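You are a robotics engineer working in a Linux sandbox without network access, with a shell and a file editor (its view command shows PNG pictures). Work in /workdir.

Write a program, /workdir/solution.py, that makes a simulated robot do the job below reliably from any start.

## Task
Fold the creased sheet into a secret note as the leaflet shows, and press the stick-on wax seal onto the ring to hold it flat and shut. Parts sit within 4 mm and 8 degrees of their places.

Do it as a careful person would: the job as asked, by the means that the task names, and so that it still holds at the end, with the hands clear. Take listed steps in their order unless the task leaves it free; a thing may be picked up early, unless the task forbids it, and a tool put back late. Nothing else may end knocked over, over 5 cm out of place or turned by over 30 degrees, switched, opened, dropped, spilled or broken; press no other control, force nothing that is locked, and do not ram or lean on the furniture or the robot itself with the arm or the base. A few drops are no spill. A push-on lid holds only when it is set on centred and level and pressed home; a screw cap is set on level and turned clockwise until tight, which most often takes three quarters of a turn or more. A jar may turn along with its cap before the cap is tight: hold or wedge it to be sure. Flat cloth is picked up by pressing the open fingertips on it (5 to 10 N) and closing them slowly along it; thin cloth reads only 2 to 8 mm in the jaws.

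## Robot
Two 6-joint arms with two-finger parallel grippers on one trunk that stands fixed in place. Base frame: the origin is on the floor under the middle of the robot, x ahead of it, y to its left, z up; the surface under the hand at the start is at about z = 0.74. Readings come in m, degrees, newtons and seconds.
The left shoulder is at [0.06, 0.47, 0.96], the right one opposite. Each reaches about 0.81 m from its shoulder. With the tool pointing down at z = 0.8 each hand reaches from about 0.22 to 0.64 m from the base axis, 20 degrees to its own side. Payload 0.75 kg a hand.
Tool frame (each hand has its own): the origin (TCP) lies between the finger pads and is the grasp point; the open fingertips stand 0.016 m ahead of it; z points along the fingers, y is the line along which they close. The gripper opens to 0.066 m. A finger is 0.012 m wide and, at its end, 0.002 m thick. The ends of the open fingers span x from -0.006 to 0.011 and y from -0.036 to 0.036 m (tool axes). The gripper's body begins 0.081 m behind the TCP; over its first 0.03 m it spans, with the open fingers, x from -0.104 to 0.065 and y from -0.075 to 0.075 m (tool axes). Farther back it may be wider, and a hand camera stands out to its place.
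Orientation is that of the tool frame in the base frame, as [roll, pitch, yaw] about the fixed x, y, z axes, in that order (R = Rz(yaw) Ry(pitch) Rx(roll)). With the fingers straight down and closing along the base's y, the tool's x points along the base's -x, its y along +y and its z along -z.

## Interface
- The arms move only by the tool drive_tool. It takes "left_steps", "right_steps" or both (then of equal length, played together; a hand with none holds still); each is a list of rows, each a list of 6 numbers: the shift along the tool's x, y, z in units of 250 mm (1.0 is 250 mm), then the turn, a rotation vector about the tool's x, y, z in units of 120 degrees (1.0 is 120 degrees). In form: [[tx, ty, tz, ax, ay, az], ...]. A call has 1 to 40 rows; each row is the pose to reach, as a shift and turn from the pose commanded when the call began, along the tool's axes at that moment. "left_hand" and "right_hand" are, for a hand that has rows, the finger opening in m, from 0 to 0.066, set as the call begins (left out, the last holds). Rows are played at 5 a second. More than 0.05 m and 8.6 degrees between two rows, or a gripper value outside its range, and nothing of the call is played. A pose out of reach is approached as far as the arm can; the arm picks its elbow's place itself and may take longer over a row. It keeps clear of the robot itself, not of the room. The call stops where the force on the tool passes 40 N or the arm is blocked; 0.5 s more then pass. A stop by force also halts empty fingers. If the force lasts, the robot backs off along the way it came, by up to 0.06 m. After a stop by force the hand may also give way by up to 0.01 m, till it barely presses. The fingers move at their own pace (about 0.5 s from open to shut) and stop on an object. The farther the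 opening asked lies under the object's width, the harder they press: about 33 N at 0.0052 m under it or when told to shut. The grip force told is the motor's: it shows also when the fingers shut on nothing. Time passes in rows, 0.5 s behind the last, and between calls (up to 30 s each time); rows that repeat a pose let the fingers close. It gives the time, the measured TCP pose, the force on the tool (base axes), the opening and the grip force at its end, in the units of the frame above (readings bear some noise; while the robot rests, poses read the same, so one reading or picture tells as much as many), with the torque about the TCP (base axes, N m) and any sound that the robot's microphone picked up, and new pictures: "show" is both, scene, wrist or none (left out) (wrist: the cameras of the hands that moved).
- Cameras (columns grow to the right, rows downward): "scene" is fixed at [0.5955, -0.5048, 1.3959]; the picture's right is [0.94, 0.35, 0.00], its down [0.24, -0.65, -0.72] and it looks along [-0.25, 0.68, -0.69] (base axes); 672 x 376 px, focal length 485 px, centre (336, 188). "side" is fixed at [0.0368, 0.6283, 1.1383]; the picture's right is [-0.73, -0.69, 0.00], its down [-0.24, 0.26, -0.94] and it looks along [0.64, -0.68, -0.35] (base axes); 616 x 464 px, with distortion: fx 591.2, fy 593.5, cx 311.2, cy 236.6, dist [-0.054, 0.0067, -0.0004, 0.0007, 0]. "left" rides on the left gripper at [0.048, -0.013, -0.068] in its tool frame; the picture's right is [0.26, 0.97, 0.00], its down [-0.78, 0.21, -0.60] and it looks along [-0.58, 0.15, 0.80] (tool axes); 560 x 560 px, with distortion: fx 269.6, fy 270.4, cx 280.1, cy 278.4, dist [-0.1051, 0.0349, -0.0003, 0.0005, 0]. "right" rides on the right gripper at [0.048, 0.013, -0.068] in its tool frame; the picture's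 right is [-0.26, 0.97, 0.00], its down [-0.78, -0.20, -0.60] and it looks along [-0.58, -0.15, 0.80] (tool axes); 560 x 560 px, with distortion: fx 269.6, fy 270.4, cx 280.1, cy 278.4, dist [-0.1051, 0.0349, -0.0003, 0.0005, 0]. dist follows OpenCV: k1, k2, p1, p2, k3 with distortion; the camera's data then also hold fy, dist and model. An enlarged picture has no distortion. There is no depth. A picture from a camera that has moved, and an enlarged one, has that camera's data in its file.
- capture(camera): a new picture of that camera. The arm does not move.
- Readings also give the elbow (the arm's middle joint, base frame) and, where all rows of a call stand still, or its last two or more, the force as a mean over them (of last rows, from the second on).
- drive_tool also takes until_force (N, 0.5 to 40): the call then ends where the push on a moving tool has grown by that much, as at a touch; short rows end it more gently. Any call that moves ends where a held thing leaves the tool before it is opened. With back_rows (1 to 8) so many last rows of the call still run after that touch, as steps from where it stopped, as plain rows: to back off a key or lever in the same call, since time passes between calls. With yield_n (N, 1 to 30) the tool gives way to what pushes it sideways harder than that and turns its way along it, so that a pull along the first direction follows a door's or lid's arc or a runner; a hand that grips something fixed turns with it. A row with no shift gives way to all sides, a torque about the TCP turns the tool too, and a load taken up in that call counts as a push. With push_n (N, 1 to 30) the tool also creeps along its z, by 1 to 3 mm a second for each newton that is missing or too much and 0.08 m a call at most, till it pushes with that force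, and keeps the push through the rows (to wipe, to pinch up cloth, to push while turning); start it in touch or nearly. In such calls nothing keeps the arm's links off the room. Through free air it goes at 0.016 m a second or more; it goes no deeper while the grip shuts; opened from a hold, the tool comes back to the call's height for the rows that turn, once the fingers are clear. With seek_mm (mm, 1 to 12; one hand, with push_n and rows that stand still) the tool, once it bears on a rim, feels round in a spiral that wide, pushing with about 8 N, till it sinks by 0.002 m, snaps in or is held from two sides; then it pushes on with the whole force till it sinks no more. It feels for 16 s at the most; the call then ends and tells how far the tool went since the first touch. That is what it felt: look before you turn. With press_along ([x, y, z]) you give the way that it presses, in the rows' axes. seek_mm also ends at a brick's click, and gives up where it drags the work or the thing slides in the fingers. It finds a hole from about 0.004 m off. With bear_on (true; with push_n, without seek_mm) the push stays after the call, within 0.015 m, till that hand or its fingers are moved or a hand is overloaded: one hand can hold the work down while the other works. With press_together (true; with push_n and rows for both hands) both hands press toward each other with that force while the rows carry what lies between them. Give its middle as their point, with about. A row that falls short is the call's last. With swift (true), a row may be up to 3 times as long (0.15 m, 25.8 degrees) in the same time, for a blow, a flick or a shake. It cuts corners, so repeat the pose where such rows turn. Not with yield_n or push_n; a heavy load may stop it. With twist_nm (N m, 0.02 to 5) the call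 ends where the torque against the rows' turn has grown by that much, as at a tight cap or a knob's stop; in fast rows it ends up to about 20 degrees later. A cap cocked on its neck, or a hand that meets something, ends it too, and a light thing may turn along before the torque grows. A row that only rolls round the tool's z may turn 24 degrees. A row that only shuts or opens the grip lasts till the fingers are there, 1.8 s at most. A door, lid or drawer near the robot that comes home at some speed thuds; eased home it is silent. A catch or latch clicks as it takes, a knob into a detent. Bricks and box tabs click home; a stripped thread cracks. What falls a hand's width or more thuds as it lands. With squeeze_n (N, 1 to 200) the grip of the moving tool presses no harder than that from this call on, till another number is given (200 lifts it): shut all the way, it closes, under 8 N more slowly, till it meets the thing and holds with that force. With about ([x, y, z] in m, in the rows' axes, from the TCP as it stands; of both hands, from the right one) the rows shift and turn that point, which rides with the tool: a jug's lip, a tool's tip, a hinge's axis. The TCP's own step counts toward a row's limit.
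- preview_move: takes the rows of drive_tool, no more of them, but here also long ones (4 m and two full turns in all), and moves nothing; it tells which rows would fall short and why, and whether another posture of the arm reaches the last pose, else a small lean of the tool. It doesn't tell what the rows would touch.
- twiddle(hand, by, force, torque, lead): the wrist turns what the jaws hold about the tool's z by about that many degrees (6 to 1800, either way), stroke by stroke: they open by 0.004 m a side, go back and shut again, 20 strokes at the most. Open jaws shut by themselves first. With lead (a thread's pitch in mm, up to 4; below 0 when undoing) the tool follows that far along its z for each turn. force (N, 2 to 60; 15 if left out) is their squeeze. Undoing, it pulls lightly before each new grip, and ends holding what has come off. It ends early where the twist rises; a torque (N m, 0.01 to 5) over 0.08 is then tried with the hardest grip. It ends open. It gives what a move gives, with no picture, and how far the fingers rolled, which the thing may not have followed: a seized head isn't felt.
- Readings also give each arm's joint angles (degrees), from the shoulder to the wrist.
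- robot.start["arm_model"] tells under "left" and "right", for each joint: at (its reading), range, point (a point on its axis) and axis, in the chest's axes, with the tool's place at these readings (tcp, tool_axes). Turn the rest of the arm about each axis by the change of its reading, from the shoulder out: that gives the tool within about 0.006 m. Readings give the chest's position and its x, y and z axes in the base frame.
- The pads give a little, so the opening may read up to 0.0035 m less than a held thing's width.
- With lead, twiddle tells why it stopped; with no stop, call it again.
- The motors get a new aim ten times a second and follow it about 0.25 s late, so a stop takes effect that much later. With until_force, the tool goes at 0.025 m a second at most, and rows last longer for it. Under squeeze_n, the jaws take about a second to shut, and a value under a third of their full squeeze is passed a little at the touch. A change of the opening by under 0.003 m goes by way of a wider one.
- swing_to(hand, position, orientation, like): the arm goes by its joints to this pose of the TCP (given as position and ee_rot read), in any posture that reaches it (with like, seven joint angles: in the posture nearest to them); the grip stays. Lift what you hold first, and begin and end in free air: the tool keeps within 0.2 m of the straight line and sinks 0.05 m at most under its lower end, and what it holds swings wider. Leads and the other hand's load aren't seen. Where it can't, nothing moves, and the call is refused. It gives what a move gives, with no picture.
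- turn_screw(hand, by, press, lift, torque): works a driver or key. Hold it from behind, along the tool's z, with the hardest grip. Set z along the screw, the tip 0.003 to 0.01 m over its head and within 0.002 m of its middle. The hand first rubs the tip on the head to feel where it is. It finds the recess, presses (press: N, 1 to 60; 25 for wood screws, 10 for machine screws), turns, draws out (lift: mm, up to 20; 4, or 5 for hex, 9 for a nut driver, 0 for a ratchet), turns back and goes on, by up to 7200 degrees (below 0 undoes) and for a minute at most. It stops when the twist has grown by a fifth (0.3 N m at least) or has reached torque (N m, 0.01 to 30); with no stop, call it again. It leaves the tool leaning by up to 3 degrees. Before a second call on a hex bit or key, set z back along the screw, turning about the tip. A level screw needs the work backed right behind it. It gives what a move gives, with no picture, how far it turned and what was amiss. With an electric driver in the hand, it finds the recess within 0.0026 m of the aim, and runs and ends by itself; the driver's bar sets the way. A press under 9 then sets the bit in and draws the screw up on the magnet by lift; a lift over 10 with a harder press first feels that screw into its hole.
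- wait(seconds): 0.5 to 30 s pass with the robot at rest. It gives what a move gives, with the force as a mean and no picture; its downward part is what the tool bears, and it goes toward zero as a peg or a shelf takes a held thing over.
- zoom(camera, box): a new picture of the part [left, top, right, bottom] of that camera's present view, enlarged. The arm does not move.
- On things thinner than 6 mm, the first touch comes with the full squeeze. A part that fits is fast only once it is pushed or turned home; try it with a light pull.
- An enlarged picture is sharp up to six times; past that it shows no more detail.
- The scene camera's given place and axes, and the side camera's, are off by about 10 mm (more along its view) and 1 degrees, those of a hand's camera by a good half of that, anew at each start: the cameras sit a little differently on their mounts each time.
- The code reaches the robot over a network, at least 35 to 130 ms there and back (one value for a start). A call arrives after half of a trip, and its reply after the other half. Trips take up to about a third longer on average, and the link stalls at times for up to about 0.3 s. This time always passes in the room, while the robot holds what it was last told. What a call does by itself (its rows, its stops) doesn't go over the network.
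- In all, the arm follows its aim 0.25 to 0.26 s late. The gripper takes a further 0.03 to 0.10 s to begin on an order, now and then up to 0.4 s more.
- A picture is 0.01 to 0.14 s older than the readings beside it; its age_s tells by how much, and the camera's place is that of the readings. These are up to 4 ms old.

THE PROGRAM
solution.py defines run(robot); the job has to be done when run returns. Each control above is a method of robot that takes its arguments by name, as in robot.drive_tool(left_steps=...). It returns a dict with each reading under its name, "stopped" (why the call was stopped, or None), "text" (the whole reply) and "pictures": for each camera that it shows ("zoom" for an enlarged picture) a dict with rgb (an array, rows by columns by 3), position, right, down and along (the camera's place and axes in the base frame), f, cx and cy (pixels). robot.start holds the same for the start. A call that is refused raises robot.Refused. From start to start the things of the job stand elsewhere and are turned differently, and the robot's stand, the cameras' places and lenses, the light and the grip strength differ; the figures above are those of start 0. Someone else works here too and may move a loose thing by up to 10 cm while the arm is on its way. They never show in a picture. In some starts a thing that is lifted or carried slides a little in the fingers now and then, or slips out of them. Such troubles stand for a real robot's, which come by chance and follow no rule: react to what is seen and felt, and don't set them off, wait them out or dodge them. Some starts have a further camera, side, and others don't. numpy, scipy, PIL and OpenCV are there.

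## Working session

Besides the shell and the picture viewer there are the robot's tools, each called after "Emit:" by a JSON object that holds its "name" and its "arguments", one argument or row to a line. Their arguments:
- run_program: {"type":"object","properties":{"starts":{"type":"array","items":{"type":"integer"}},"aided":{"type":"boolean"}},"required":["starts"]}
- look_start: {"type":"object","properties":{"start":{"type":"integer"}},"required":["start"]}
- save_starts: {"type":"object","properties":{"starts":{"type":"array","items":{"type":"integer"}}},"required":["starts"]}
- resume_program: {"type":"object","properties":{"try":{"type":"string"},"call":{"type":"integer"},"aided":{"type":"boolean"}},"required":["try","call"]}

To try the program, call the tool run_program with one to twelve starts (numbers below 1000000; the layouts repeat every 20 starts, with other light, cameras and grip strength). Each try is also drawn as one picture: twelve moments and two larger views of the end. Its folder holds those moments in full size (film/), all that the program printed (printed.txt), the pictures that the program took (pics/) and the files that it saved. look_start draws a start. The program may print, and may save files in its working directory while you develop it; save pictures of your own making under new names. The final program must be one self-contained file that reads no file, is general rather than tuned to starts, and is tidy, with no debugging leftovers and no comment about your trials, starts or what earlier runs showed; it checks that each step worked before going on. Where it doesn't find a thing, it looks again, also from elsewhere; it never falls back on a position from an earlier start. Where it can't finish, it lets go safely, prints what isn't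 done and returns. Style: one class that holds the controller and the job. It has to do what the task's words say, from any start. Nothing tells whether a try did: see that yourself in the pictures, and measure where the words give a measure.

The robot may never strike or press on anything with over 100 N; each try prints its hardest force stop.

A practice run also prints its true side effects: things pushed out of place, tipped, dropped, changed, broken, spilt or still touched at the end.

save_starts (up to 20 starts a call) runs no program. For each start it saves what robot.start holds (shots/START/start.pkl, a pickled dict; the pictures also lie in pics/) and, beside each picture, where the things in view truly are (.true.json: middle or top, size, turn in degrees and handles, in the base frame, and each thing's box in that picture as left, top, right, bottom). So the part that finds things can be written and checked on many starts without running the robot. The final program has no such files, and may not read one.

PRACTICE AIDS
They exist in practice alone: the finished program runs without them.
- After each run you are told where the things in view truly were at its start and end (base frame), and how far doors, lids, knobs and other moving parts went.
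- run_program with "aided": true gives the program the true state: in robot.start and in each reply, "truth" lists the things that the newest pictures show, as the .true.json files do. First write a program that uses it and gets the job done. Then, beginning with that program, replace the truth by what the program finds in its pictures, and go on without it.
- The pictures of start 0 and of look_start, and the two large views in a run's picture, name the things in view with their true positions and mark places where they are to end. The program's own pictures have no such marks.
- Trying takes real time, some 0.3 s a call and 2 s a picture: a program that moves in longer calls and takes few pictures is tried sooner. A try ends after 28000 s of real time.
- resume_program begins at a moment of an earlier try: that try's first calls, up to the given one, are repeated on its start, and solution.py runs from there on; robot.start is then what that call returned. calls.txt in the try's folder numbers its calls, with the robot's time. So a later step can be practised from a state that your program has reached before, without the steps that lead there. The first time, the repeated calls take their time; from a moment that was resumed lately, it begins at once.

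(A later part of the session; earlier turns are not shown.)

```bash
cd /workdir; cat p2.py
```

```text
def hand_balls(tools, opening):
    """Centres and radii of balls that cover a hand at the given poses; the first eight are the fingers."""
    fingers = [(x, side * (opening / 2 + y), z, radius) for side in (-1, 1) for x, y, z, radius in (
        (0.002, 0.003, 0.004, 0.009), (0, 0.005, -0.012, 0.014), (0, 0.007, -0.032, 0.021), (0, 0.004, -0.056, 0.027))]
    rail = [(0, y, -0.093, 0.02) for y in np.linspace(-0.06, 0.06, 7)]
    body = [(0, 0, -0.125, 0.034), (0, 0, -0.16, 0.038), (0, 0, -0.2, 0.042), (0.03, 0, -0.095, 0.016),
            (0.055, 0, -0.078, 0.015), (-0.05, 0, -0.122, 0.02), (-0.083, 0, -0.114, 0.034)]
    balls = np.array(fingers + rail + body)
    return balls[:, :3] @ np.swapaxes(tools[..., :3, :3], -1, -2) + tools[..., None, :3, 3], balls[:, 3]


def hand_gap(tools, opening, other, other_opening):
    """The distance between a hand at each of the poses and the other hand."""
    (centres, radii), (others, other_radii) = hand_balls(tools, opening), hand_balls(other, other_opening)
    distances = cdist(centres.reshape(-1, 3), others) - other_radii
    return (distances.min(1).reshape(centres.shape[:-1]) - radii).min(-1)


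def posture(shoulder, tools):
    """The arm's six joint angles for tool poses, but for their signs and zeros."""
    ahead = tools[..., :3, 2]
    reach = tools[..., :3, 3] - WRIST_BEHIND * ahead - shoulder
    stretch, across = np.linalg.norm(reach, axis=-1), unit(np.cross(UP, reach))
    rise, dip = (np.arccos(np.clip((stretch ** 2 + a * a - b * b) / (2 * stretch * a), -1, 1))
                 for a, b in ((UPPER_ARM, FOREARM), (FOREARM, UPPER_ARM)))
    forearm = np.cos(dip)[..., None] * unit(reach) + np.sin(dip)[..., None] * np.cross(across, unit(reach))
    hinge = unit(np.cross(forearm, ahead))
    return np.stack([azimuth(reach), -rise - np.arcsin(reach[..., 2] / stretch), rise + dip,
                     np.arctan2((np.cross(across, hinge) * forearm).sum(-1), (across * hinge).sum(-1)),
                     np.arccos(np.clip((forearm * ahead).sum(-1), -1, 1)),
                     np.arctan2((hinge * tools[..., :3, 0]).sum(-1), (hinge * tools[..., :3, 1]).sum(-1))], -1)


def outside(beside, above):
    """The signed distance from a block, given the distances beside and above it."""
    return np.where((beside > 0) & (above > 0), np.hypot(beside, above), np.maximum(beside, above))


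def on_arc(along, radius, angle):
    """In a crease's frame, a point on its panel's way over."""
    return np.array([along, -radius * np.cos(angle), radius * np.sin(angle)])


def hold_options(step):
    """Ways to hold the sheet down with shut fingers that lean away from the work: above the spot, and on it."""
    away = SIDE[OTHER[WORKER[step]]] * 90
    holds = [touch((*spot, 0), attitude(heading * DEG, lean * DEG, (away + swing) * DEG)) for spot in HOLD_SPOTS[step]
             for lean in (25, 38) for swing in (0, -35, 35) for heading in (180, 135, 225, away)]
    heights = [(centres[8:, 2] - radii[8:]).min() for centres, radii in (hand_balls(hold, 0) for hold in holds)]
    return np.array([(lifted(hold, 0.05), hold) for hold, height in zip(holds, heights) if height > 0.03])


def lift_options(fold, angles):
    """Ways to slide the lower of the open fingers under a panel and lead it over its crease."""
    radius = (0.044, 0.028, 0.028, 0.036)[fold]
    alongs = {FLAP: (0, -0.05, 0.05), HEM: (0, -0.05, 0.05, -0.1, 0.1)}.get(fold, (0,))
    skews = (0, -15, 15) if fold in (FLAP, HEM) else (0, -22, 22, -45, 45)
    under, options = max(angles[fold] - 12 * DEG, 0.42 * angles[fold]), []
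    for along, skew, facing, last_lean in product(alongs, skews, (1, -1), (25, 40)):
        back = (skew - 90) * DEG
        arc = [tip_at(on_arc(along, radius, angle), attitude(back + facing * np.pi / 2, lean * DEG, back), facing * WIDE / 2)
               for angle, lean in zip(np.linspace(under, 160 * DEG, 7), (45, 35 / 2 + last_lean / 2, *[last_lean] * 5))]
        start = shifted(arc[0], bearing(back) * 0.034)
        options.append([lifted(start, 0.05), start, *arc, lifted(arc[3], 0.05)])
    return crease_frames(angles)[fold] @ np.array(options)


def press_options(fold, angles):
    """Ways to push a standing panel down with shut fingers set across the crease, and the first and last spot to press."""
    radius, span = ((0.04, 0.03), (0.026, 0.01), (0.026, 0.01), (0.034, 0.025))[fold]
    alongs = {FLAP: (0, -0.05, 0.05), HEM: (0, -0.05, 0.05, -0.09, 0.09)}.get(fold, (0,))
    options = []
    for along, (lean, swing), heading in product(alongs, ((12, 0), (20, 0), (20, -50), (20, 50)), (-90, 90, -65, -115, 65, 115)):
        rotation = attitude(heading * DEG, lean * DEG, (swing - 90) * DEG)
        push = [tip_at(on_arc(along, *at), rotation) for at in np.linspace((radius, 50 * DEG), (0.018, 160 * DEG), 5)]
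        start = shifted(push[0], (0, -0.015, 0))
        spots = [touch((along + side * span, 0.0045, 0), rotation) for side in (-1, 1)]
        options.append([lifted(start, 0.05), start, *push, *spots, lifted(spots[1], 0.05)])
    return crease_frames(angles)[fold] @ np.array(options)


def pinch_options(angles):
    """Ways to pinch the edge of flap or hem: the fold, three poses of approach, and the pose that carries the sheet."""
    for fold, radius, carried, height, alongs in ((HEM, 0.037, 65 * DEG, 0.025, (0, -0.06, 0.06)),
                                                  (FLAP, 0.044, 90 * DEG, 0.004, (0, -0.04, 0.04))):
        for along, heading in product(alongs, (0, np.pi)) if angles[fold] < 100 * DEG else ():
            grasp, carry = (tip_at(on_arc(along, radius, angle), attitude(heading, np.pi / 2 - angle, -np.pi / 2))
                            for angle in (max(angles[fold], 45 * DEG), max(angles[fold], carried)))
            start = shifted(grasp, (0, -0.021 * np.clip(2.25 - angles[fold] / (20 * DEG), 0, 1), 0))
            above = shifted(start, (0, -0.02 * (angles[fold] > 30 * DEG) * np.cos(angles[fold]), 0.05))
            yield fold, crease_frames(angles)[fold] @ np.array([above, start, grasp, lifted(carry, height)])


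def seal_grasp(lean):
    """In the frame of the seal's underside, the tool's pose that holds it by its rim."""
    return tip_at((0, 0, 0.005 * np.sin(lean)), attitude(-np.pi / 2, lean, -np.pi / 2))


class NoteFolder:
    """The controller of both arms, and the job."""

    def __init__(self, robot):
        self.robot, self.reading = robot, robot.start
        self.links, self.mount, self.aim, self.goal, self.lag, self.way, self.opening = {}, {}, {}, {}, {}, {}, {}
        for hand in HANDS:
            model, chest = robot.start["arm_model"][hand], np.array(robot.start["chest position"])
            u, _, v = np.linalg.svd(np.array(model["tool_axes"]).T)
            links = self.links[hand] = {"axes": unit(np.array(model["axis"])[JOINTS]),
                                        "points": np.array(model["point"])[JOINTS] + chest,
                                        "at": np.array(model["at"])[JOINTS] * DEG,
                                        "signs": np.array([-SIDE[hand], 1, 1, -SIDE[hand], 1, -SIDE[hand]]),
                                        "tool": pose(u @ v, np.array(model["tcp"]) + chest)}
            links["zeros"] = links["at"] - links["signs"] * posture(self.shoulder(hand), links["tool"])
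            self.mount[hand] = np.linalg.inv(self.read_pose(hand)) @ camera_pose(robot.start["pictures"][hand])
            self.lag[hand], self.way[hand] = {1: -DEAD_BAND.copy(), -1: DEAD_BAND.copy()}, np.ones(6)
            self.opening[hand] = WIDE
        self.errors, self.finger_fits = {hand: np.zeros(18) for hand in HANDS}, {hand: [] for hand in HANDS}
        self.sightings, self.lays, self.lay, self.covariance = [], [], None, None
        self.free, self.far, self.near = np.zeros(CHART.shape[:2]), (0.8, 0), (0.1, 0)
        self.seal, self.holder = None, None
        self.done = 0

    # ---- kinematics ----

    def read_pose(self, hand):
        rotation = Rotation.from_euler("xyz", self.reading[hand + "_ee_rot"], degrees=True).as_matrix()
        return pose(rotation, self.reading[hand + "_position"])

    def shoulder(self, hand):
        return self.links[hand]["points"][1]

    def chain(self, hand, joints):
        """The joints' axes, points on them and the tool's pose, as the motors tell them."""
        links = self.links[hand]
        rotation, shift, axes, points = np.eye(3), np.zeros(3), [], []
        for axis, point, angle in zip(links["axes"], links["points"], joints - links["at"]):
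            axes.append(rotation @ axis)
            points.append(rotation @ point + shift)
            rotation = rotation @ turn(axis * angle)
            shift = points[-1] - rotation @ point
        return np.array(axes), np.array(points), pose(rotation, shift) @ links["tool"]

    def invert(self, hand, target, joints):
        for _ in range(40):
            axes, points, tool = self.chain(hand, joints)
            miss = np.r_[target[:3, 3] - tool[:3, 3], turn_vector(target[:3, :3] @ tool[:3, :3].T)]
            if np.abs(miss).max() < 1e-6:
                return joints
            slope = np.vstack([np.cross(axes, tool[:3, 3] - points).T, axes.T])
            step = np.linalg.solve(slope.T @ slope + 1e-7 * np.eye(6), slope.T @ miss)
            joints = joints + step * min(1, 0.3 / np.abs(step).max())
        raise RuntimeError(f"the {hand} arm cannot reach {target[:3, 3].round(3)}")

    def joints(self, hand, tool=None):
        coarse = np.array(self.reading[hand + "_joint angles"])[JOINTS] * DEG
        return self.invert(hand, self.read_pose(hand) if tool is None else tool, coarse)

    def base_error(self, hand, errors):
        centre = self.shoulder(hand)
        return pose(position=centre) @ nudge(errors[6:12]) @ pose(position=-centre)

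    def true_pose(self, hand, joints=None, errors=None):
        """Where the tool truly is, by the estimate of the arm's errors."""
        joints = self.joints(hand) if joints is None else joints
        errors = self.errors[hand] if errors is None else errors
        return self.base_error(hand, errors) @ self.chain(hand, joints + errors[:6])[2]

    def true_camera(self, hand, joints, errors):
        return self.true_pose(hand, joints, errors) @ self.mount[hand] @ nudge(errors[12:18])

    def rough_joints(self, hand, targets):
        """Nearly the joint readings that truly put the tool at one or many poses."""
        links, errors = self.links[hand], self.errors[hand]
        angles = posture(self.shoulder(hand), np.linalg.inv(self.base_error(hand, errors)) @ targets)
        return wrap(links["zeros"] + links["signs"] * angles - errors[:6])

    def solve(self, hand, target):
        """The joint readings that truly put the tool at a pose."""
        errors = self.errors[hand]
        seed = self.rough_joints(hand, target) + errors[:6]
        return self.invert(hand, np.linalg.inv(self.base_error(hand, errors)) @ target, seed) - errors[:6]

    def sag(self, hand, joints):
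        axes, points, tool = self.chain(hand, joints)
        masses = [(0.8, (points[1] + points[2]) / 2, 1), (0.7, (points[2] + points[4]) / 2, 2),
                  (0.9, apply(tool, (-0.012, 0, -0.125)), 5)]
        torque = sum(np.cross(centre - points, -9.81 * mass * UP) * (np.arange(6) <= last)[:, None]
                     for mass, centre, last in masses)
        return SAG_PER_NM * (axes * torque).sum(1)

    def bend(self, hand, joints, force):
        """How far the soft joints must be led on for the fingers' end to bear down with a force."""
        axes, points, tool = self.chain(hand, joints)
        return (axes * np.cross(apply(tool, (TIP_SIDE, 0, TIP_AHEAD)) - points, -force * UP)).sum(1) / STIFFNESS

    # ---- motion ----

    def sync(self, hand):
        """Make the commanded pose a known one: the pose where the hand stands."""
        joints = self.joints(hand)
        self.reading = self.robot.swing_to(hand=hand, position=self.reading[hand + "_position"],
                                           orientation=self.reading[hand + "_ee_rot"],
                                           like=self.reading[hand + "_joint angles"])
        self.aim[hand], self.goal[hand] = joints, self.joints(hand)

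    def play(self, hand, aims):
        """Command a series of joint positions. If the arm is stopped, its command is no longer known."""
        rows = [self.chain(hand, self.aim[hand])[2]]
        for aim in aims:
            rows += between(rows[-1], self.chain(hand, aim)[2], 0.045, 8 * DEG)
        self.aim[hand] = None
        while len(rows) > 1:
            relative = [np.linalg.inv(rows[0]) @ row for row in rows[1:21]]
            steps = [np.r_[row[:3, 3] / 0.25, turn_vector(row[:3, :3]) / (120 * DEG)].tolist() for row in relative]
            self.reading = self.robot.drive_tool(**{hand + "_steps": steps, hand + "_hand": self.opening[hand]})
            if self.reading["stopped"] or "out of reach" in self.reading["text"]:
                raise RuntimeError(f"the {hand} hand was stopped: {self.reading['stopped'] or 'out of reach'}")
            rows = rows[len(steps):]
        self.aim[hand] = aims[-1]

    def aim_for(self, hand, joints, way):
        """The command at which joints that come the given way stop at these readings."""
        return joints - self.sag(hand, joints) - np.where(way > 0, self.lag[hand][1], self.lag[hand][-1])

    def follow(self, hand, track):
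        """Go through a series of joint readings, with sag and friction allowed for."""
        aims = []
        for joints in track:
            moved = np.abs(joints - self.goal[hand]) > 0.04 * DEG
            self.way[hand] = np.where(moved, np.sign(joints - self.goal[hand]), self.way[hand])
            self.goal[hand] = np.where(moved, joints, self.goal[hand])
            aims.append(self.aim_for(hand, joints, self.way[hand]))
        self.play(hand, aims)

    def track(self, hand, poses, step):
        """The joint readings along straight lines through true poses."""
        track = [self.solve(hand, waypoint) for start, end in zip(poses, poses[1:])
                 for waypoint in between(start, end, step, min(7 * DEG, step * 8))]
        if np.abs(np.diff([self.solve(hand, poses[0]), *track], axis=0)).max() > np.pi / 2:
            raise RuntimeError(f"the {hand} wrist cannot turn that far")
        return track

    def glide(self, hand, poses, step=0.01, force=0.0):
        """Go along straight lines through the given true poses, bearing down on the way if asked."""
        track = self.track(hand, [self.true_pose(hand), *poses], step)
        self.follow(hand, [joints + self.bend(hand, joints, force) for joints in track])

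    def rise(self, hand, height=0.05):
        self.glide(hand, [lifted(self.true_pose(hand), height)], 0.012)

    def settle(self, hand, target, within=0.0012):
        """Correct the hand in free air till it rests at the target, and learn the joints' friction."""
        for _ in range(6):
            joints = self.joints(hand)
            if np.linalg.norm((self.true_pose(hand, joints) - target)[:3, 3]) < within:
                break
            goal = self.solve(hand, target)
            way = np.sign(goal - joints)
            wanted = np.abs(goal - joints) > np.array([0.04, 0.04, 0.04, 0.1, 0.1, 0.3]) * DEG
            aim = np.where(wanted, self.aim_for(hand, goal, way), self.aim[hand])
            self.play(hand, [(self.aim[hand] + aim) / 2, aim])
            miss = np.clip(self.joints(hand) - goal, -0.3 * DEG, 0.3 * DEG)
            for sign in (1, -1):
                learnt = self.lag[hand][sign] + 0.7 * miss * (wanted & (way == sign))
                self.lag[hand][sign] = np.clip(learnt, -sign * DEAD_BAND - DEG, -sign * DEAD_BAND + DEG)
            self.way[hand] = np.where(wanted, way, self.way[hand])
        self.goal[hand] = self.joints(hand)
        if np.linalg.norm((self.true_pose(hand) - target)[:3, 3]) > 0.005:
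            raise RuntimeError(f"the {hand} hand does not get to its place")

    def bear(self, hand, target, force, rows=1):
        """Come down on a place from just above it, and bear on it with a force for so many rows."""
        self.glide(hand, [lifted(target, 0.005)], 0.008)
        self.settle(hand, lifted(target, 0.004))
        joints = self.solve(hand, target)
        bent = joints + self.bend(hand, joints, force)
        self.follow(hand, [*np.linspace(self.joints(hand), joints, 3)[1:],
                           *np.linspace(joints, bent, 3 + int(force / 5))[1:], *[bent] * rows])
        if (self.true_pose(hand) - target)[2, 3] > 0.0035:
            raise RuntimeError(f"something is under the {hand} hand")

    def travel(self, hand, target, opening=WIDE):
        """Rise, cross over by the joints clear of the other hand, and come down to the target."""
        here, other = self.true_pose(hand), self.true_pose(OTHER[hand])
        routes = []
        for aside in (0, 0.04, 0.08, 0.12):
            ends = [shifted(end, (0, SIDE[hand] * aside, max(0, TABLE + 0.11 - end[2, 3]))) for end in (here, target)]
            first, last = (self.rough_joints(hand, end) for end in ends)
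            crossing = np.linspace(first, last, int(np.max(np.abs(last - first) / np.repeat([3 * DEG, 6 * DEG], 3))) + 2)
            tools = np.array([self.true_pose(hand, joints) for joints in crossing])
            gap = min(hand_gap(tools, WIDE, other, self.opening[OTHER[hand]]).min(), self.room(hand, tools, WIDE).min())
            routes.append((min(gap, AMPLE) - aside / 50, ends, crossing))
            if gap > AMPLE:
                break
        _, ends, crossing = max(routes, key=lambda route: route[0])
        self.opening[hand] = opening
        self.follow(hand, [*self.track(hand, [here, ends[0]], 0.02), *crossing[1:-1], self.solve(hand, ends[1]),
                           *self.track(hand, [ends[1], target], 0.015)])

    def grip(self, hand, opening):
        self.opening[hand] = opening
        self.play(hand, [self.aim[hand]] * 3)

    def park(self, hand):
        """Take a hand up and out of the way, letting go of what it holds."""
        if self.aim.get(hand) is None:
            up = self.read_pose(hand)[2, :3] * 0.015 / 0.25 * (self.read_pose(hand)[2, 3] < TABLE + 0.15)
            self.reading = self.robot.drive_tool(**{hand + "_steps": [[*(up * k), 0, 0, 0] for k in range(1, 6)]})
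            self.sync(hand)
        elif self.true_pose(hand)[2, 3] < TABLE + 0.06:
            self.rise(hand)
        target = pose(attitude(np.pi), (0.32, SIDE[hand] * 0.31, TABLE + 0.22))
        if np.linalg.norm((self.true_pose(hand) - target)[:3, 3]) > 0.05:
            self.travel(hand, target)
```

```bash
cd /workdir; cat p3.py
```

```text
    # ---- sight ----

    def shoot(self, hand):
        picture = dict(self.robot.capture(camera=hand)["pictures"][hand], hand=hand)
        picture["image"] = picture["rgb"].astype("f4")
        picture["joints"] = self.joints(hand, camera_pose(picture) @ np.linalg.inv(self.mount[hand]))
        return picture

    def view(self, picture):
        """The transform from the room into the frame of the picture's camera."""
        hand = picture["hand"]
        return np.linalg.inv(self.true_camera(hand, picture["joints"], self.errors[hand]))

    def place(self):
        return self.lay["now"][:3].copy()

    def angles(self):
        return self.lay["now"][3:].copy()

    def sheet(self):
        return on_table(self.place())

    def expect(self, place=None, angles=None, shift=0.004, bend=1.5 * DEG):
        """Begin a new lay of the sheet, as it may have been moved or bent: its place (x, y, turn) and fold angles."""
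        values = np.r_[self.place() if place is None else place, self.angles() if angles is None else angles]
        if self.lays and not any(sighting["lay"] == len(self.lays) - 1 for sighting in self.sightings):
            self.lays.pop()
        self.lay = {"now": values, "prior": values.copy(), "spread": np.r_[shift, shift, shift * 8, bend * np.ones(4)]}
        self.lays.append(self.lay)
        self.adjust(1)

    def sighting_miss(self, sighting, x):
        camera = self.true_camera(sighting["hand"], sighting["joints"], x[:18])
        offset = unnudge(sighting["view"] @ np.linalg.inv(on_table(x[18:21])) @ camera)
        return sighting["rows"] @ np.r_[offset, x[21:] - sighting["angles"]] + sighting["rest"]

    def unknowns(self, sighting):
        """The indices and values of the arm's errors and the sheet's lay that bear on a sighting."""
        hand, lay = sighting["hand"], sighting["lay"]
        return (np.r_[18 * HANDS.index(hand) + np.arange(18), 36 + 7 * lay + np.arange(7)],
                np.r_[self.errors[hand], self.lays[lay]["now"]])

    def adjust(self, rounds=2):
        """Fit the arms' errors and every lay of the sheet to all pictures so far."""
        parts = [self.errors[hand] for hand in HANDS] + [lay["now"] for lay in self.lays]
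        prior = np.concatenate([np.zeros(36)] + [lay["prior"] for lay in self.lays])
        spread = np.concatenate([ARM_SPREAD] * 2 + [lay["spread"] for lay in self.lays])
        for _ in range(rounds):
            x, terms = np.concatenate(parts), []
            for hand, fits in self.finger_fits.items():
                if fits:
                    at, rows, rest = min(fits, key=lambda fit: sum(np.linalg.norm(fit[0] - other[0]) for other in fits))
                    terms.append((18 * HANDS.index(hand) + np.arange(12, 18), rows @ (self.errors[hand][12:] - at) + rest, rows, 1))
            for sighting in self.sightings:
                indices, values = self.unknowns(sighting)
                fresh = "slope" not in sighting
                if fresh or np.abs(values - sighting["at"]).max() > 0.002:
                    sighting["at"], sighting["slope"] = values, slopes(lambda v: self.sighting_miss(sighting, v), values)[1]
                miss = self.sighting_miss(sighting, values)
                terms.append((indices, miss, sighting["slope"], 1 if fresh else 1 / (1 + miss @ miss / 40)))
            information, pull = np.diag(spread ** -2.0), (x - prior) / spread ** 2
            for indices, miss, slope, weight in terms:
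                information[np.ix_(indices, indices)] += weight * slope.T @ slope
                pull[indices] += weight * slope.T @ miss
            x -= np.linalg.solve(information, pull)
            for part, values in zip(parts, np.split(x, np.cumsum([len(part) for part in parts]))):
                part[:] = values
        self.covariance = np.linalg.inv(information)

    def surprise(self, sighting):
        """How badly a sighting fits the present estimate, in squared standard deviations."""
        indices, values = self.unknowns(sighting)
        miss, slope = slopes(lambda x: self.sighting_miss(sighting, x), values)
        return miss @ np.linalg.solve(np.eye(len(miss)) + slope @ self.covariance[np.ix_(indices, indices)] @ slope.T, miss)

    def fit_fingers(self, picture):
        """Find the camera's mount from the outline of the open fingers."""
        hand, image = picture["hand"], picture["image"].max(2)
        lines = finger_lines(WIDE)
        spans = [np.linspace(0.25, 0.8, 8), np.linspace(0.08, 1, 24), np.linspace(0.08, 1, 24)] * 2
        points = np.vstack([a + t[:, None] * (b - a) for (a, b), t in zip(lines, spans)])
        ways = np.vstack([[b - a] * len(t) for (a, b), t in zip(lines, spans)])
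        inside = np.sign(points[:, 1:2]) * [0, WIDE / 2 + 0.003, 0]

        def edges(errors):
            view = np.linalg.inv(self.mount[hand] @ nudge(errors))
            pixels, outward = normals(picture, apply(view, points), ways @ view[:3, :3].T)
            return pixels, outward * np.sign(((pixels - project(picture, apply(view, inside))) * outward).sum(1))[:, None]

        shifts = np.mgrid[-15:15.1:1.5, -15:15.1:1.5, -30:30.1:3].reshape(3, -1).T * 1e-3
        outward = edges(np.zeros(6))[1]
        pixels = project(picture, apply(np.linalg.inv(self.mount[hand]), points) - shifts[:, None])
        dark = cv2.GaussianBlur((image < 72).astype("f4"), (0, 0), 2)
        score = (sample(dark, pixels - 4 * outward) - sample(dark, pixels + 4 * outward)).mean(1)
        guess = np.r_[shifts[score.argmax()], 0, 0, 0]
        for reach in (10, 6, 3, 2):
            pixels, outward = edges(guess)
            found, good = find_steps(image, pixels, outward, reach, finger_to_room)
            guess, miss, slope = refine(lambda x: ((edges(x)[0] - found) * outward).sum(1)[good],
                                        guess, ARM_SPREAD[12:], reach / 3)
        if (np.abs(miss) < 0.7).sum() >= 70:
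            self.finger_fits[hand].append((guess, *condense(slope, miss, reach / 3, PICTURE_SPREAD / 2)))

    def search_sheet(self, picture, angles, reach, turn_reach):
        """The sheet's place, near the expected one, that best explains the paper and table in a picture."""
        image, view = picture["image"], self.view(picture)
        green = greenness(image)
        paper = cv2.GaussianBlur(((green < 0.09) & (image.min(2) > 90)).astype("f4") - (green > 0.12), (0, 0), 2)
        outline = np.vstack(panels(angles))
        hull = outline[cv2.convexHull(outline[:, :2].astype("f4"), returnPoints=False)[:, 0]]
        closed = np.vstack([hull, hull[:1]])
        run = np.r_[0, np.linalg.norm(np.diff(closed, axis=0), axis=1).cumsum()]
        rim = np.array([np.interp((np.arange(40) + 0.5) / 40 * run[-1], run, column) for column in closed.T]).T
        outward = unit(np.cross(np.roll(rim, -1, 0) - np.roll(rim, 1, 0), UP))
        place = self.place()
        for span, turn_span, step in ((reach, turn_reach, 0.012), (0.012, 6 * DEG, 0.004)):
            probes = np.vstack([rim - outward * step, rim + outward * step])
            shifts = np.array([(x, y, 0) for x, y in product(np.arange(-span, span + 1e-9, step), repeat=2)])
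            best = []
            for spin in np.arange(-turn_span, turn_span + 1e-9, step * 8):
                points = apply(view @ on_table(place + UP * spin), probes) + (shifts @ view[:3, :3].T)[:, None]
                seen = sample(paper, project(picture, points))
                score = (seen[:, :40] - seen[:, 40:]).mean(1)
                best.append((score.max(), place + shifts[score.argmax()] + UP * spin))
            place = max(best, key=lambda entry: entry[0])[1]
        return place

    def fit_sheet(self, picture, place, angles, bend):
        """Fit the camera's pose and the fold angles to the sheet's outline; counts its points that match and that don't."""
        image, view = picture["image"], self.view(picture) @ on_table(place)
        spread, guess = np.r_[[0.015] * 3, [3 * DEG] * 3, bend * np.ones(4)], np.zeros(10)

        def shapes(x):
            moved = np.linalg.inv(nudge(x[:6])) @ view
            return [apply(moved, shape) for shape in panels(angles + x[6:])]

        def residuals(x):
            return ((project(picture, EDGE_POINTS[good] @ np.vstack(shapes(x))) - found[good]) * outward[good]).sum(1)

        for reach in (14, 8, 4, 3):
            outlines = shapes(guess)
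            points = EDGE_POINTS @ np.vstack(outlines)
            pixels, outward = normals(picture, points, EDGE_WAYS @ np.vstack(outlines))
            cover = covered(picture, outlines)
            side = (sample(cover, pixels - 3 * outward) - sample(cover, pixels + 3 * outward)).round()
            outward = outward * side[:, None]
            found, good = find_steps(image, pixels, outward, reach, paper_to_table)
            shown = (side != 0) & (points[:, 2] > 0.03) & (np.abs(pixels - np.array(image.shape[1::-1]) / 2) < 270).all(1)
            good &= shown
            inner, outer = sample(image, pixels - 4 * outward), sample(image, pixels + 4 * outward)
            bare = shown & (greenness(inner) > 0.12)
            if good.sum() < 25:
                return {"matched": 0, "missed": bare.sum()}
            guess, miss, _ = refine(residuals, guess, spread, reach / 5)
        view, angles = np.linalg.inv(nudge(guess[:6])) @ view, angles + guess[6:]
        miss, slope = slopes(residuals, np.zeros(10))
        rows, rest = condense(slope / np.hypot(0.6, miss)[:, None], miss, 0.6, np.r_[PICTURE_SPREAD, [0.1 * DEG] * 4])
        matched = np.zeros(len(good), bool)
        matched[good] = np.abs(miss) < 1
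        beyond = shown & (inner.min(1) > 90) & (np.abs(outer / (inner + 1) - 1).max(1) < 0.12)
        return {"hand": picture["hand"], "joints": picture["joints"], "view": view, "angles": angles, "rows": rows,
                "rest": rest, "place": place_of(np.linalg.inv(self.view(picture)) @ view), "matched": matched.sum(),
                "missed": (~matched & (bare | good | beyond)).sum()}

    def recognise(self, picture, doubted):
        """The best sighting of the sheet in a picture, searched ever farther off; the doubted fold may have any angle."""
        guesses, bend = [self.angles()], np.sqrt(np.diag(self.covariance)[-4:]) + DEG
        if doubted is not None:
            guesses += [np.where(np.arange(4) == doubted, angle * DEG, guesses[0]) for angle in range(20, 161, 20)]
        searches = ((0, 0), (0.048, 18 * DEG), (0.144, 48 * DEG), (0.204, np.pi / 2))
        for reach, turn_reach in searches if self.sightings else searches[-1:]:
            fits = []
            for angles in guesses:
                place = self.search_sheet(picture, angles, reach, turn_reach) if reach else self.place()
                fits += [(self.fit_sheet(picture, place + UP * flip, angles, bend), flip)
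                         for flip in ((0, np.pi) if turn_reach > 1 else (0,))]
            scores = [fit["matched"] - fit["missed"] - 3 * (i > 0) for i, (fit, _) in enumerate(fits)]
            best, flip = fits[np.argmax(scores)]
            rival = max([score for score, (_, other) in zip(scores, fits) if other != flip], default=0)
            if best["matched"] > max(60, 5 * best["missed"]) and max(scores) > rival + 15:
                return best
        return None

    def take_in(self, picture, sighting):
        """Add a sighting to the estimate; True if it shows that the sheet has been moved."""
        sighting["lay"] = len(self.lays) - 1
        moved = not self.sightings or self.surprise(sighting) > 60
        if moved:
            self.expect(sighting["place"], sighting["angles"], 0.05, 3 * DEG)
            sighting["lay"] = len(self.lays) - 1
        self.sightings.append(sighting)
        self.adjust(3)
        self.chart(picture)
        return moved

    def chart(self, picture):
        """Note where the table is bare, and from that its near edge and the leaflet's foot, each as x and slant."""
        points = apply(self.view(picture), CHART)
        pixels = project(picture, points)
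        colour = sample(picture["image"], pixels)
        cover = covered(picture, [apply(self.view(picture) @ self.sheet(), shape) for shape in panels(self.angles())])
        shown = (points[..., 2] > 0.6 * np.linalg.norm(points, axis=-1)) & (sample(cv2.dilate(cover, None, iterations=8), pixels) == 0)
        bare = greenness(colour) > 0.12
        self.free += 0.5 * (shown & (bare | (colour.max(-1) > 90))) * (2 * bare - 1 - self.free)
        gain = np.select([self.free > 0.1, self.free < -0.1], [1, -3], -0.1)
        lines = np.array(list(product(CHART[0, :, 0], np.arange(-0.36, 0.361, 0.02))))
        columns = np.searchsorted(CHART[0, :-1, 0], lines[:, :1] + lines[:, 1:] * CHART[:, 0, 1])
        score = gain.cumsum(1)[np.arange(len(CHART)), columns].sum(1)
        middle = lines[:, 0] + 0.07 * lines[:, 1]
        self.far = lines[np.where(middle > 0.47, score, -np.inf).argmax()] - (0.004, 0)
        self.near = lines[np.where(middle < 0.29, score, np.inf).argmin()]

    def viewpoint(self, hand, centre, heading, lean, back, distance=0.15):
        """A pose within reach whose camera looks at a point; the azimuths count from the shoulder's."""
        home = azimuth(self.shoulder(hand) - centre)
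        rotation = attitude(home + SIDE[hand] * heading * DEG, lean * DEG, home + SIDE[hand] * back * DEG)
        target = pose(rotation, centre - rotation @ [0.02, 0, distance])
        target[2, 3] = max(target[2, 3], TABLE + 0.12)
        while np.linalg.norm(apply(target, (0, 0, -WRIST_BEHIND)) - self.shoulder(hand)) > 0.55:
            target[:3, 3] += 0.005 * bearing(home)
        return target

    def locate(self, doubted=None):
        """Find the sheet with the left hand's camera, from other viewpoints too if need be."""
        self.park("right")
        views = [(None, -40, 28, -40, 0.16), (None, 30, 10, 30, 0.2), ((0.42, 0.13), 15, 0, 0, 0.25),
                 ((0.36, 0.03), 60, 0, 0, 0.25), ((0.38, 0.24), -30, 0, 0, 0.25), ((0.46, 0.1), -100, 0, 0, 0.25)]
        for centre, *view in views if self.sightings else views[2:]:
            self.travel("left", self.viewpoint("left", np.r_[centre or self.place()[:2], TABLE], *view))
            picture = self.shoot("left")
            if not self.finger_fits["left"]:
                self.fit_fingers(picture)
                self.adjust()
            sighting = self.recognise(picture, doubted)
            if sighting:
                self.take_in(picture, sighting)
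                if sighting["matched"] > 100 or centre:
                    return
        raise RuntimeError("the sheet was not found")

    def calibrate(self, hand):
        """Look at the sheet from several postures, to learn where this arm truly goes."""
        self.park(OTHER[hand])
        views, seen = [(110, 25, 50), (50, 0, 0), (20, 35, -45), (-40, 20, -50), (-110, 30, -30), (-20, 15, 40)], 0
        for view in views * 3:
            self.travel(hand, self.viewpoint(hand, self.sheet()[:3, 3], *view))
            picture = self.shoot(hand)
            if len(self.finger_fits[hand]) < 5:
                self.fit_fingers(picture)
                self.adjust(1)
            sighting = self.recognise(picture, None)
            seen += bool(sighting) and not self.take_in(picture, sighting)
            if seen == len(views):
                return
        if seen < 4:
            raise RuntimeError(f"the {hand} camera does not see the sheet")

    def confirm(self, hand, planned):
        """Just before a touch, see that the sheet still lies as planned; gives its frame as now known."""
        picture = self.shoot(hand)
        sighting = self.fit_sheet(picture, self.place(), self.angles(), np.sqrt(np.diag(self.covariance)[-4:]) + DEG)
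        if sighting["matched"] > max(40, 5 * sighting["missed"]):
            self.take_in(picture, sighting)
        moved = (self.place() - planned)
        if sighting["missed"] > max(20, sighting["matched"] / 2) or np.hypot(*moved[:2]) + 0.1 * abs(wrap(moved[2])) > 0.015:
            raise RuntimeError("the sheet has been moved")
        return self.sheet()

    def see_star(self, picture, height):
        """The seal's star as if it lay level at a height: its middle, the bearing of a point, its size against the true one."""
        red, green, blue = picture["image"].transpose(2, 0, 1)
        yellow = ((green > 1.5 * blue + 10) & (red > 0.9 * green) & (green > 0.62 * red)).astype("u1")
        wax = (red > 1.7 * green + 5) & (red > 1.6 * blue)
        masks, view, stars = np.dstack([yellow, wax]).astype("f4"), self.view(picture), []
        camera = np.linalg.inv(view)
        grid = np.add.outer(*np.arange(-0.022, 0.0221, 0.0004) * [[1], [1j]])
        for size, pixel in list(zip(*cv2.connectedComponentsWithStats(yellow)[2:]))[1:]:
            way = camera[:3, :3] @ ray(picture, pixel)
            if size[4] < 30 or way[2] > -0.3:
                continue
            middle = camera[:3, 3] + way * (height - camera[2, 3]) / way[2]
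            star, rim = sample(masks, project(picture, apply(view, middle + np.dstack([grid.real, grid.imag, 0 * grid.real])))).T
            star, rim = star.T + 1e-9, rim.T
            centre, scale = (star * grid).sum() / star.sum(), np.sqrt(star.sum() * 0.0004 ** 2 / STAR_AREA)
            spokes = grid - centre
            points = (star * spokes ** 5 / (abs(spokes) ** 3 + 1e-12)).sum() / (star * abs(spokes) ** 2).sum()
            if 0.6 < scale < 1.25 and abs(points) > 0.3 and rim[abs(abs(spokes) - 0.017 * scale) < 0.002].mean() > 0.8:
                stars.append((abs(points), middle + (centre.real, centre.imag, 0), np.angle(points) / 5, scale))
        return max(stars, key=lambda star: star[0])[1:] if stars else None

    def see_seal(self, picture):
        """Note the frame of the seal's underside, on its holder or lower down; False if the picture doesn't show it."""
        star, camera = self.see_star(picture, HOLDER_TOP + SEAL_THICKNESS), np.linalg.inv(self.view(picture))[:3, 3]
        on_holder = star is not None and camera[2] - (camera[2] - star[0][2]) / star[2] > TABLE + 0.028
        if not on_holder:
            star = self.see_star(picture, TABLE + SEAL_THICKNESS + 0.001)
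            if star is None:
                return False
        backs = star[1] + np.arange(5) * 72 * DEG
        if on_holder:
            probes = np.array([(x, y, -SEAL_THICKNESS) for x in (0.03, 0.04, 0.05, 0.06) for y in np.linspace(-0.03, 0.03, 7)]
                              + [(0.075, y, -SEAL_THICKNESS) for y in np.linspace(-0.03, 0.03, 14)])
            colours = [sample(picture["image"], project(picture, apply(self.view(picture) @ pose(turn(UP * back), star[0]), probes)))
                       for back in backs]
            bare = greenness(np.array(colours)) > 0.12
            back = backs[np.argmax(bare[:, 28:].mean(1) - 2 * bare[:, :28].mean(1))]
            self.holder = star[0] + HOLDER_BEHIND * bearing(back)
        else:
            back = backs[np.argmax(np.cos(backs - (0 if self.seal is None else azimuth(self.seal[:3, 1]))))]
        self.seal = pose(turn(UP * (back - np.pi / 2)), star[0] - UP * SEAL_THICKNESS)
        return True

    def find_seal(self):
        """Look for the seal with the right hand's camera: where it was last, then over the table."""
        spots = [(0.41, -0.15), (0.34, -0.03), (0.3, -0.22), (0.5, -0.2), (0.47, -0.04), (0.38, -0.3)]
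        for spot in spots if self.seal is None else [self.seal[:2, 3], *spots]:
            self.travel("right", self.viewpoint("right", np.r_[spot, TABLE], -50, 0, 0, 0.19))
            if self.see_seal(self.shoot("right")):
                return
        raise RuntimeError("the seal was not found")

    def see_ring(self, picture):
        """The middle of the ring that is printed on the closed note, or None."""
        ways, offsets = bearing(np.arange(60) * 6 * DEG), np.arange(-0.009, 0.009, 0.0003)
        centre, view = apply(self.sheet(), RING), self.view(picture)
        for _ in range(2):
            points = centre + (RING_RADIUS + offsets)[:, None] * ways[:, None]
            red = sample(picture["image"][..., 0], project(picture, apply(view, points)))
            paper = np.minimum(red[:, :-12], red[:, 12:])
            dip = (paper - red[:, 6:-6]) / (paper + 20)
            good, found = dip.max(1) > 0.15, offsets[6 + dip.argmax(1)]
            if good.sum() < 25:
                return None
            shift, miss, _ = refine(lambda x: (ways[:, :2] @ x[:2] + x[2] - found)[good], np.zeros(3), (0.01, 0.01, 0.001), 0.001, 6)
            centre = centre + (*shift[:2], 0)
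        return centre if (np.abs(miss) < 0.001).sum() >= 22 else None
```

```bash
cd /workdir; cat dev.py; cat b.sh lg.sh mk.sh; cat exlib.py; cat ex1.py
```

```text
# ======== dev ========
import pickle,time
np.set_printoptions(precision=2,suppress=True,linewidth=170)
class Dev(NoteFolder):
    def __init__(s,robot,real=None):
        if real is None: return NoteFolder.__init__(s,robot)
        class R: start=robot
        NoteFolder.__init__(s,R); s.robot=real; s.reading=real.start
    def truth(s):
        return {t['name']:t for t in (s.reading.get('truth') or [])}
    def st(s,tag=''):
        T=s.truth(); o='t%.0f '%s.reading['t']+tag+' | '
        for n in ('front flap','left corner','right corner','hem'):
            t=T.get('creased sheet '+n); o+=f"{t['now'] if t else None} "
        t=T.get('creased sheet')
        if t: o+=f"sheet {t['centre']} {t['yaw']} tilt {t['tilt']}"
        if s.lay: o+=f" | est {s.lay['now'][:3]*[1e3,1e3,1/DEG]} {s.lay['now'][3:]/DEG}"
        print(o)
    def tip(s,h,across=0): return apply(np.linalg.inv(s.sheet())@s.true_pose(h),(TIP_SIDE,across,TIP_AHEAD))*1e3
    def look(s,hand,picture=None):
        n=len(s.lays); a=s.tip(hand); ok=NoteFolder.look(s,hand,picture); o=s.sightings[-1] if ok else None
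        print('  look',hand,ok and 'n %d share %.2f miss %.2f strain %.1f'%(o['count'],o['share'],o['miss'],o['strain']),'dtip',s.tip(hand)-a,'NEWLAY' if len(s.lays)>n else '',(s.joints(hand)/DEG).round())
        return ok
    def save(s,name):
        pickle.dump({k:v for k,v in s.__dict__.items() if k not in('robot','reading')},open(name+'.pkl','wb'))
    def load(s,path): s.__dict__.update(pickle.load(open(path,'rb')))
    def mark(s,name):
        s.save(name); print('MARK',name,s.reading['t'])
import builtins
_log=open('log.txt','w')
def print(*a): builtins.print(*a,file=_log,flush=True)
def snap(f,*cams):
    for c in cams: f.robot.capture(camera=c)
def resume(robot,start,path):
    f=Dev(pickle.load(open(f'/workdir/shots/{start}/start.pkl','rb')),robot); f.load('/workdir/runs/'+path); f.st('start'); return f
#!/bin/bash
cat core.py dev.py $1 > solution.py; python3 -m py_compile solution.py
#!/bin/bash
n=$(ls -d runs/* | tail -1 | cut -c6-8); for d in runs/${n}_*; do echo "== $d"; cat $d/log.txt | tail -${1:-100} | cut -c1-${2:-190}; done
#!/bin/bash
# marks -> call numbers of the latest run
n=$(ls -d runs/* | tail -1 | cut -c6-8); for d in runs/${n}_*; do grep MARK $d/log.txt | while read a b t; do echo -n "$d $b: "; awk -v t=$t '$2<=t+0.051{n=$1} END{print n}' $d/calls.txt; done; done
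NAMES=('front flap','left corner','right corner','hem')
def hold(f,h,X,Y,back,lean,heading,F=8):
    H=f.sheet()@tip_at((X,Y,0),attitude(heading*DEG,lean*DEG,back*DEG))
    f.travel(h,lifted(H,0.015),**{h+'_hand':0}); f.settle(h,lifted(H,0.005),0.0015); f.bear(h,H,F); print('hold',f.tip(h),f.joints(h)/DEG)
def fold(f,h,k,along,r,reach,skew,facing,spots,inward=0,spat=True):
    other='left' if h=='right' else 'right'
    ang=lambda:abs(f.truth()['creased sheet '+NAMES[k]]['now'])
    def where(): t=f.truth()['creased sheet']; return '%s %s a%.1f'%(t['centre'][:2],t['yaw'],ang())
    f.lay['now'][3]=np.pi if k!=FLAP else f.lay['now'][3]
    C=f.crease(k); back=-np.pi/2+skew*DEG
    def S(a,lean): return C@tip_at((along,-r*np.cos(a*DEG),r*np.sin(a*DEG)),attitude(back+facing*np.pi/2,lean*DEG,back),facing*WIDE/2)
    a0=max(ang()-10,7); T1=S(a0,45); T0=pose(position=C[:3,:3]@bearing(back)*reach)@T1
    arc=[S(a,max(25,63-a)) for a in (20,40,60,80,100,120,140,160)]
    print('gap',hand_gap([T0,T1]+arc,WIDE,f.true_pose(other),0))
    if spat:
      f.travel(h,lifted(T0,0.005),**{h+'_hand':WIDE}); f.settle(h,T0,0.0015); print(where(),f.joints(h)/DEG); snap(f,h)
      f.glide(h,[T1],0.006); print('in',where()); f.glide(h,arc[:3],0.006); print('60',where()); f.glide(h,arc[3:],0.006); print('160',where()); snap(f,h)
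      f.glide(h,arc[-2:1:-2],0.012); f.glide(h,[lifted(f.true_pose(h),0.05)],0.012); print('stands',where())
    def P(al,r,a,lean,z=0): return C@tip_at((al,-r*np.cos(a*DEG),r*np.sin(a*DEG)+z),attitude(-np.pi/2+inward*np.pi,lean*DEG,-np.pi/2))
    a0=min(ang()-35,120); al=spots[0]
    push=[P(al,r-(r-0.018)*t,a0+(160-a0)*t,22-10*t) for t in np.linspace(0,1,6)]
    print('gap',hand_gap(push+[P(al,0.01,180,10) for al in spots],0,f.true_pose(other),0))
    f.travel(h,push[0],**{h+'_hand':0}); f.glide(h,push[1:],0.008); print('pushed',where())
    for al in spots:
        f.glide(h,[P(al,0.01,180,10,0.005)],0.008); f.settle(h,P(al,0.01,180,10,0.004),0.001); w1=where()
        f.bear(h,P(al,0.01,180,10,0.001),12,0,8); print(al,'tip',apply(np.linalg.inv(C)@f.true_pose(h),(TIP_SIDE,0,TIP_AHEAD))*1e3,f.reading[h+'_contact_force'],w1,where())
        f.glide(h,[P(al,0.01,180,10,0.008)],0.008)
    f.glide(h,[lifted(f.true_pose(h),0.05)],0.012); f.st('done'); f.lay['now'][3+k]=ang()*DEG
def stars(picture, view, height):
    image=picture["rgb"].astype("f4")
    red,green,blue=image.transpose(2,0,1)
    yellow=(green>1.5*blue+10)&(red>0.9*green)&(green>0.62*red)
    wax=(red>1.7*green+5)&(red>1.6*blue)
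    count,labels,stats,centres=cv2.connectedComponentsWithStats(yellow.astype("u1"))
    out=[]
    camera=np.linalg.inv(view)
    for i in range(1,count):
        if stats[i,4]<15: continue
        ray=camera[:3,:3]@rays(picture,centres[i]); 
        if ray[2]>-0.2: continue
        p=camera[:3,3]+ray*(height-camera[2,3])/ray[2]
        g=np.mgrid[-0.022:0.0221:0.0004,-0.022:0.0221:0.0004]; z=g[0]+1j*g[1]
        px=project(picture,apply(view,p+np.stack([g[0],g[1],0*g[0]],-1)))
        Y=sample(yellow.astype("f4"),px); W=sample(wax.astype("f4"),px)
        c=(Y*z).sum()/Y.sum(); m5=(Y*((z-c)/abs(z-c+1e-9))**5*abs(z-c)**2).sum()/(Y*abs(z-c)**2).sum()
        ring=(abs(z)>0.016)&(abs(z)<0.02)
        out.append((p+[c.real,c.imag,0],Y.sum()*0.16,abs(m5),np.angle(m5)/5/DEG,W[ring].mean(),stats[i,4]))
    return out
def rays(picture,pixels):
    K=np.array([[picture["f"],0,picture["cx"]],[0,picture.get("fy",picture["f"]),picture["cy"]],[0,0,1]])
    xy=cv2.undistortPoints(np.reshape(pixels,(-1,1,2))+0.5,K,np.array(picture.get("dist",np.zeros(5)))).reshape(np.shape(pixels))
    return np.concatenate([xy,np.ones(xy.shape[:-1]+(1,))],-1)
def snap(f,*cams):
    for c in cams: f.robot.capture(camera=c)
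def run(robot):
    f=Dev(robot)
    for h in HANDS: f.sync(h)
    f.park('right'); f.find_sheet(); f.calibrate('left'); f.st('cal'); f.park('left'); f.calibrate('right'); f.park('right'); f.mark('cal')
    h='left'; yaw=f.lay['now'][2]; fold=FLAP if abs(wrap(yaw+np.pi/2))<0.5 else HEM
    C=f.crease(fold); r=0.044 if fold==FLAP else 0.037
    out=np.arctan2(-C[1,1],-C[0,1]); spin=wrap(-yaw)
    facing=min((1,-1),key=lambda s:abs(wrap(out+s*np.pi/2+spin/2-128*DEG)))
    P=lambda a,up=0:lifted(at_crease(0,r,a*DEG,(90-a)*DEG,facing),up)
    T=C@P(45); T0=C@pose(position=(0,-0.03,0))@P(45)
    f.travel(h,lifted(T0,0.0)); print(f.settle(h,T0,0.0015),f.joints(h)/DEG); f.glide(h,[T],0.005); f.st('in'); snap(f,h,'scene')
    f.grip(h,0); f.st('shut'); print(f.reading['left_gripper_width'],f.reading['left_grasp_force']); snap(f,h,'scene')
    goal=np.array([0.37,0.10 if fold==FLAP else 0.17,yaw+spin]); start=f.lay['now'][:3].copy(); rel=np.linalg.inv(f.sheet())@C
    a,up=(90,0.004) if fold==FLAP else (65,0.025)
    f.glide(h,[C@P(b,up*(b-45)/(a-45)) for b in np.linspace(45,a,5)[1:]],0.008); f.st('up'); snap(f,h,'scene')
    for t in ((.25,.5),(.75,1)):
        f.glide(h,[on_table(start+(goal-start)*k)@rel@P(a,up) for k in t],0.01); f.st('carry')
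    C=on_table(goal)@rel
    if fold==HEM: f.glide(h,[C@P(50,0.002)],0.008)
    snap(f,h,'scene'); f.grip(h,WIDE); f.st('open')
    if fold==HEM: f.glide(h,[C@pose(position=(0,-0.03,0))@P(50,0.002)],0.008)
    f.glide(h,[lifted(f.true_pose(h),0.06)]); f.disturbed(0.02,0.3,goal); f.travel(h,f.viewpoint(h,f.sheet()[:3,3],50,0,0)); f.look(h); f.st('after'); f.mark('turned')
```

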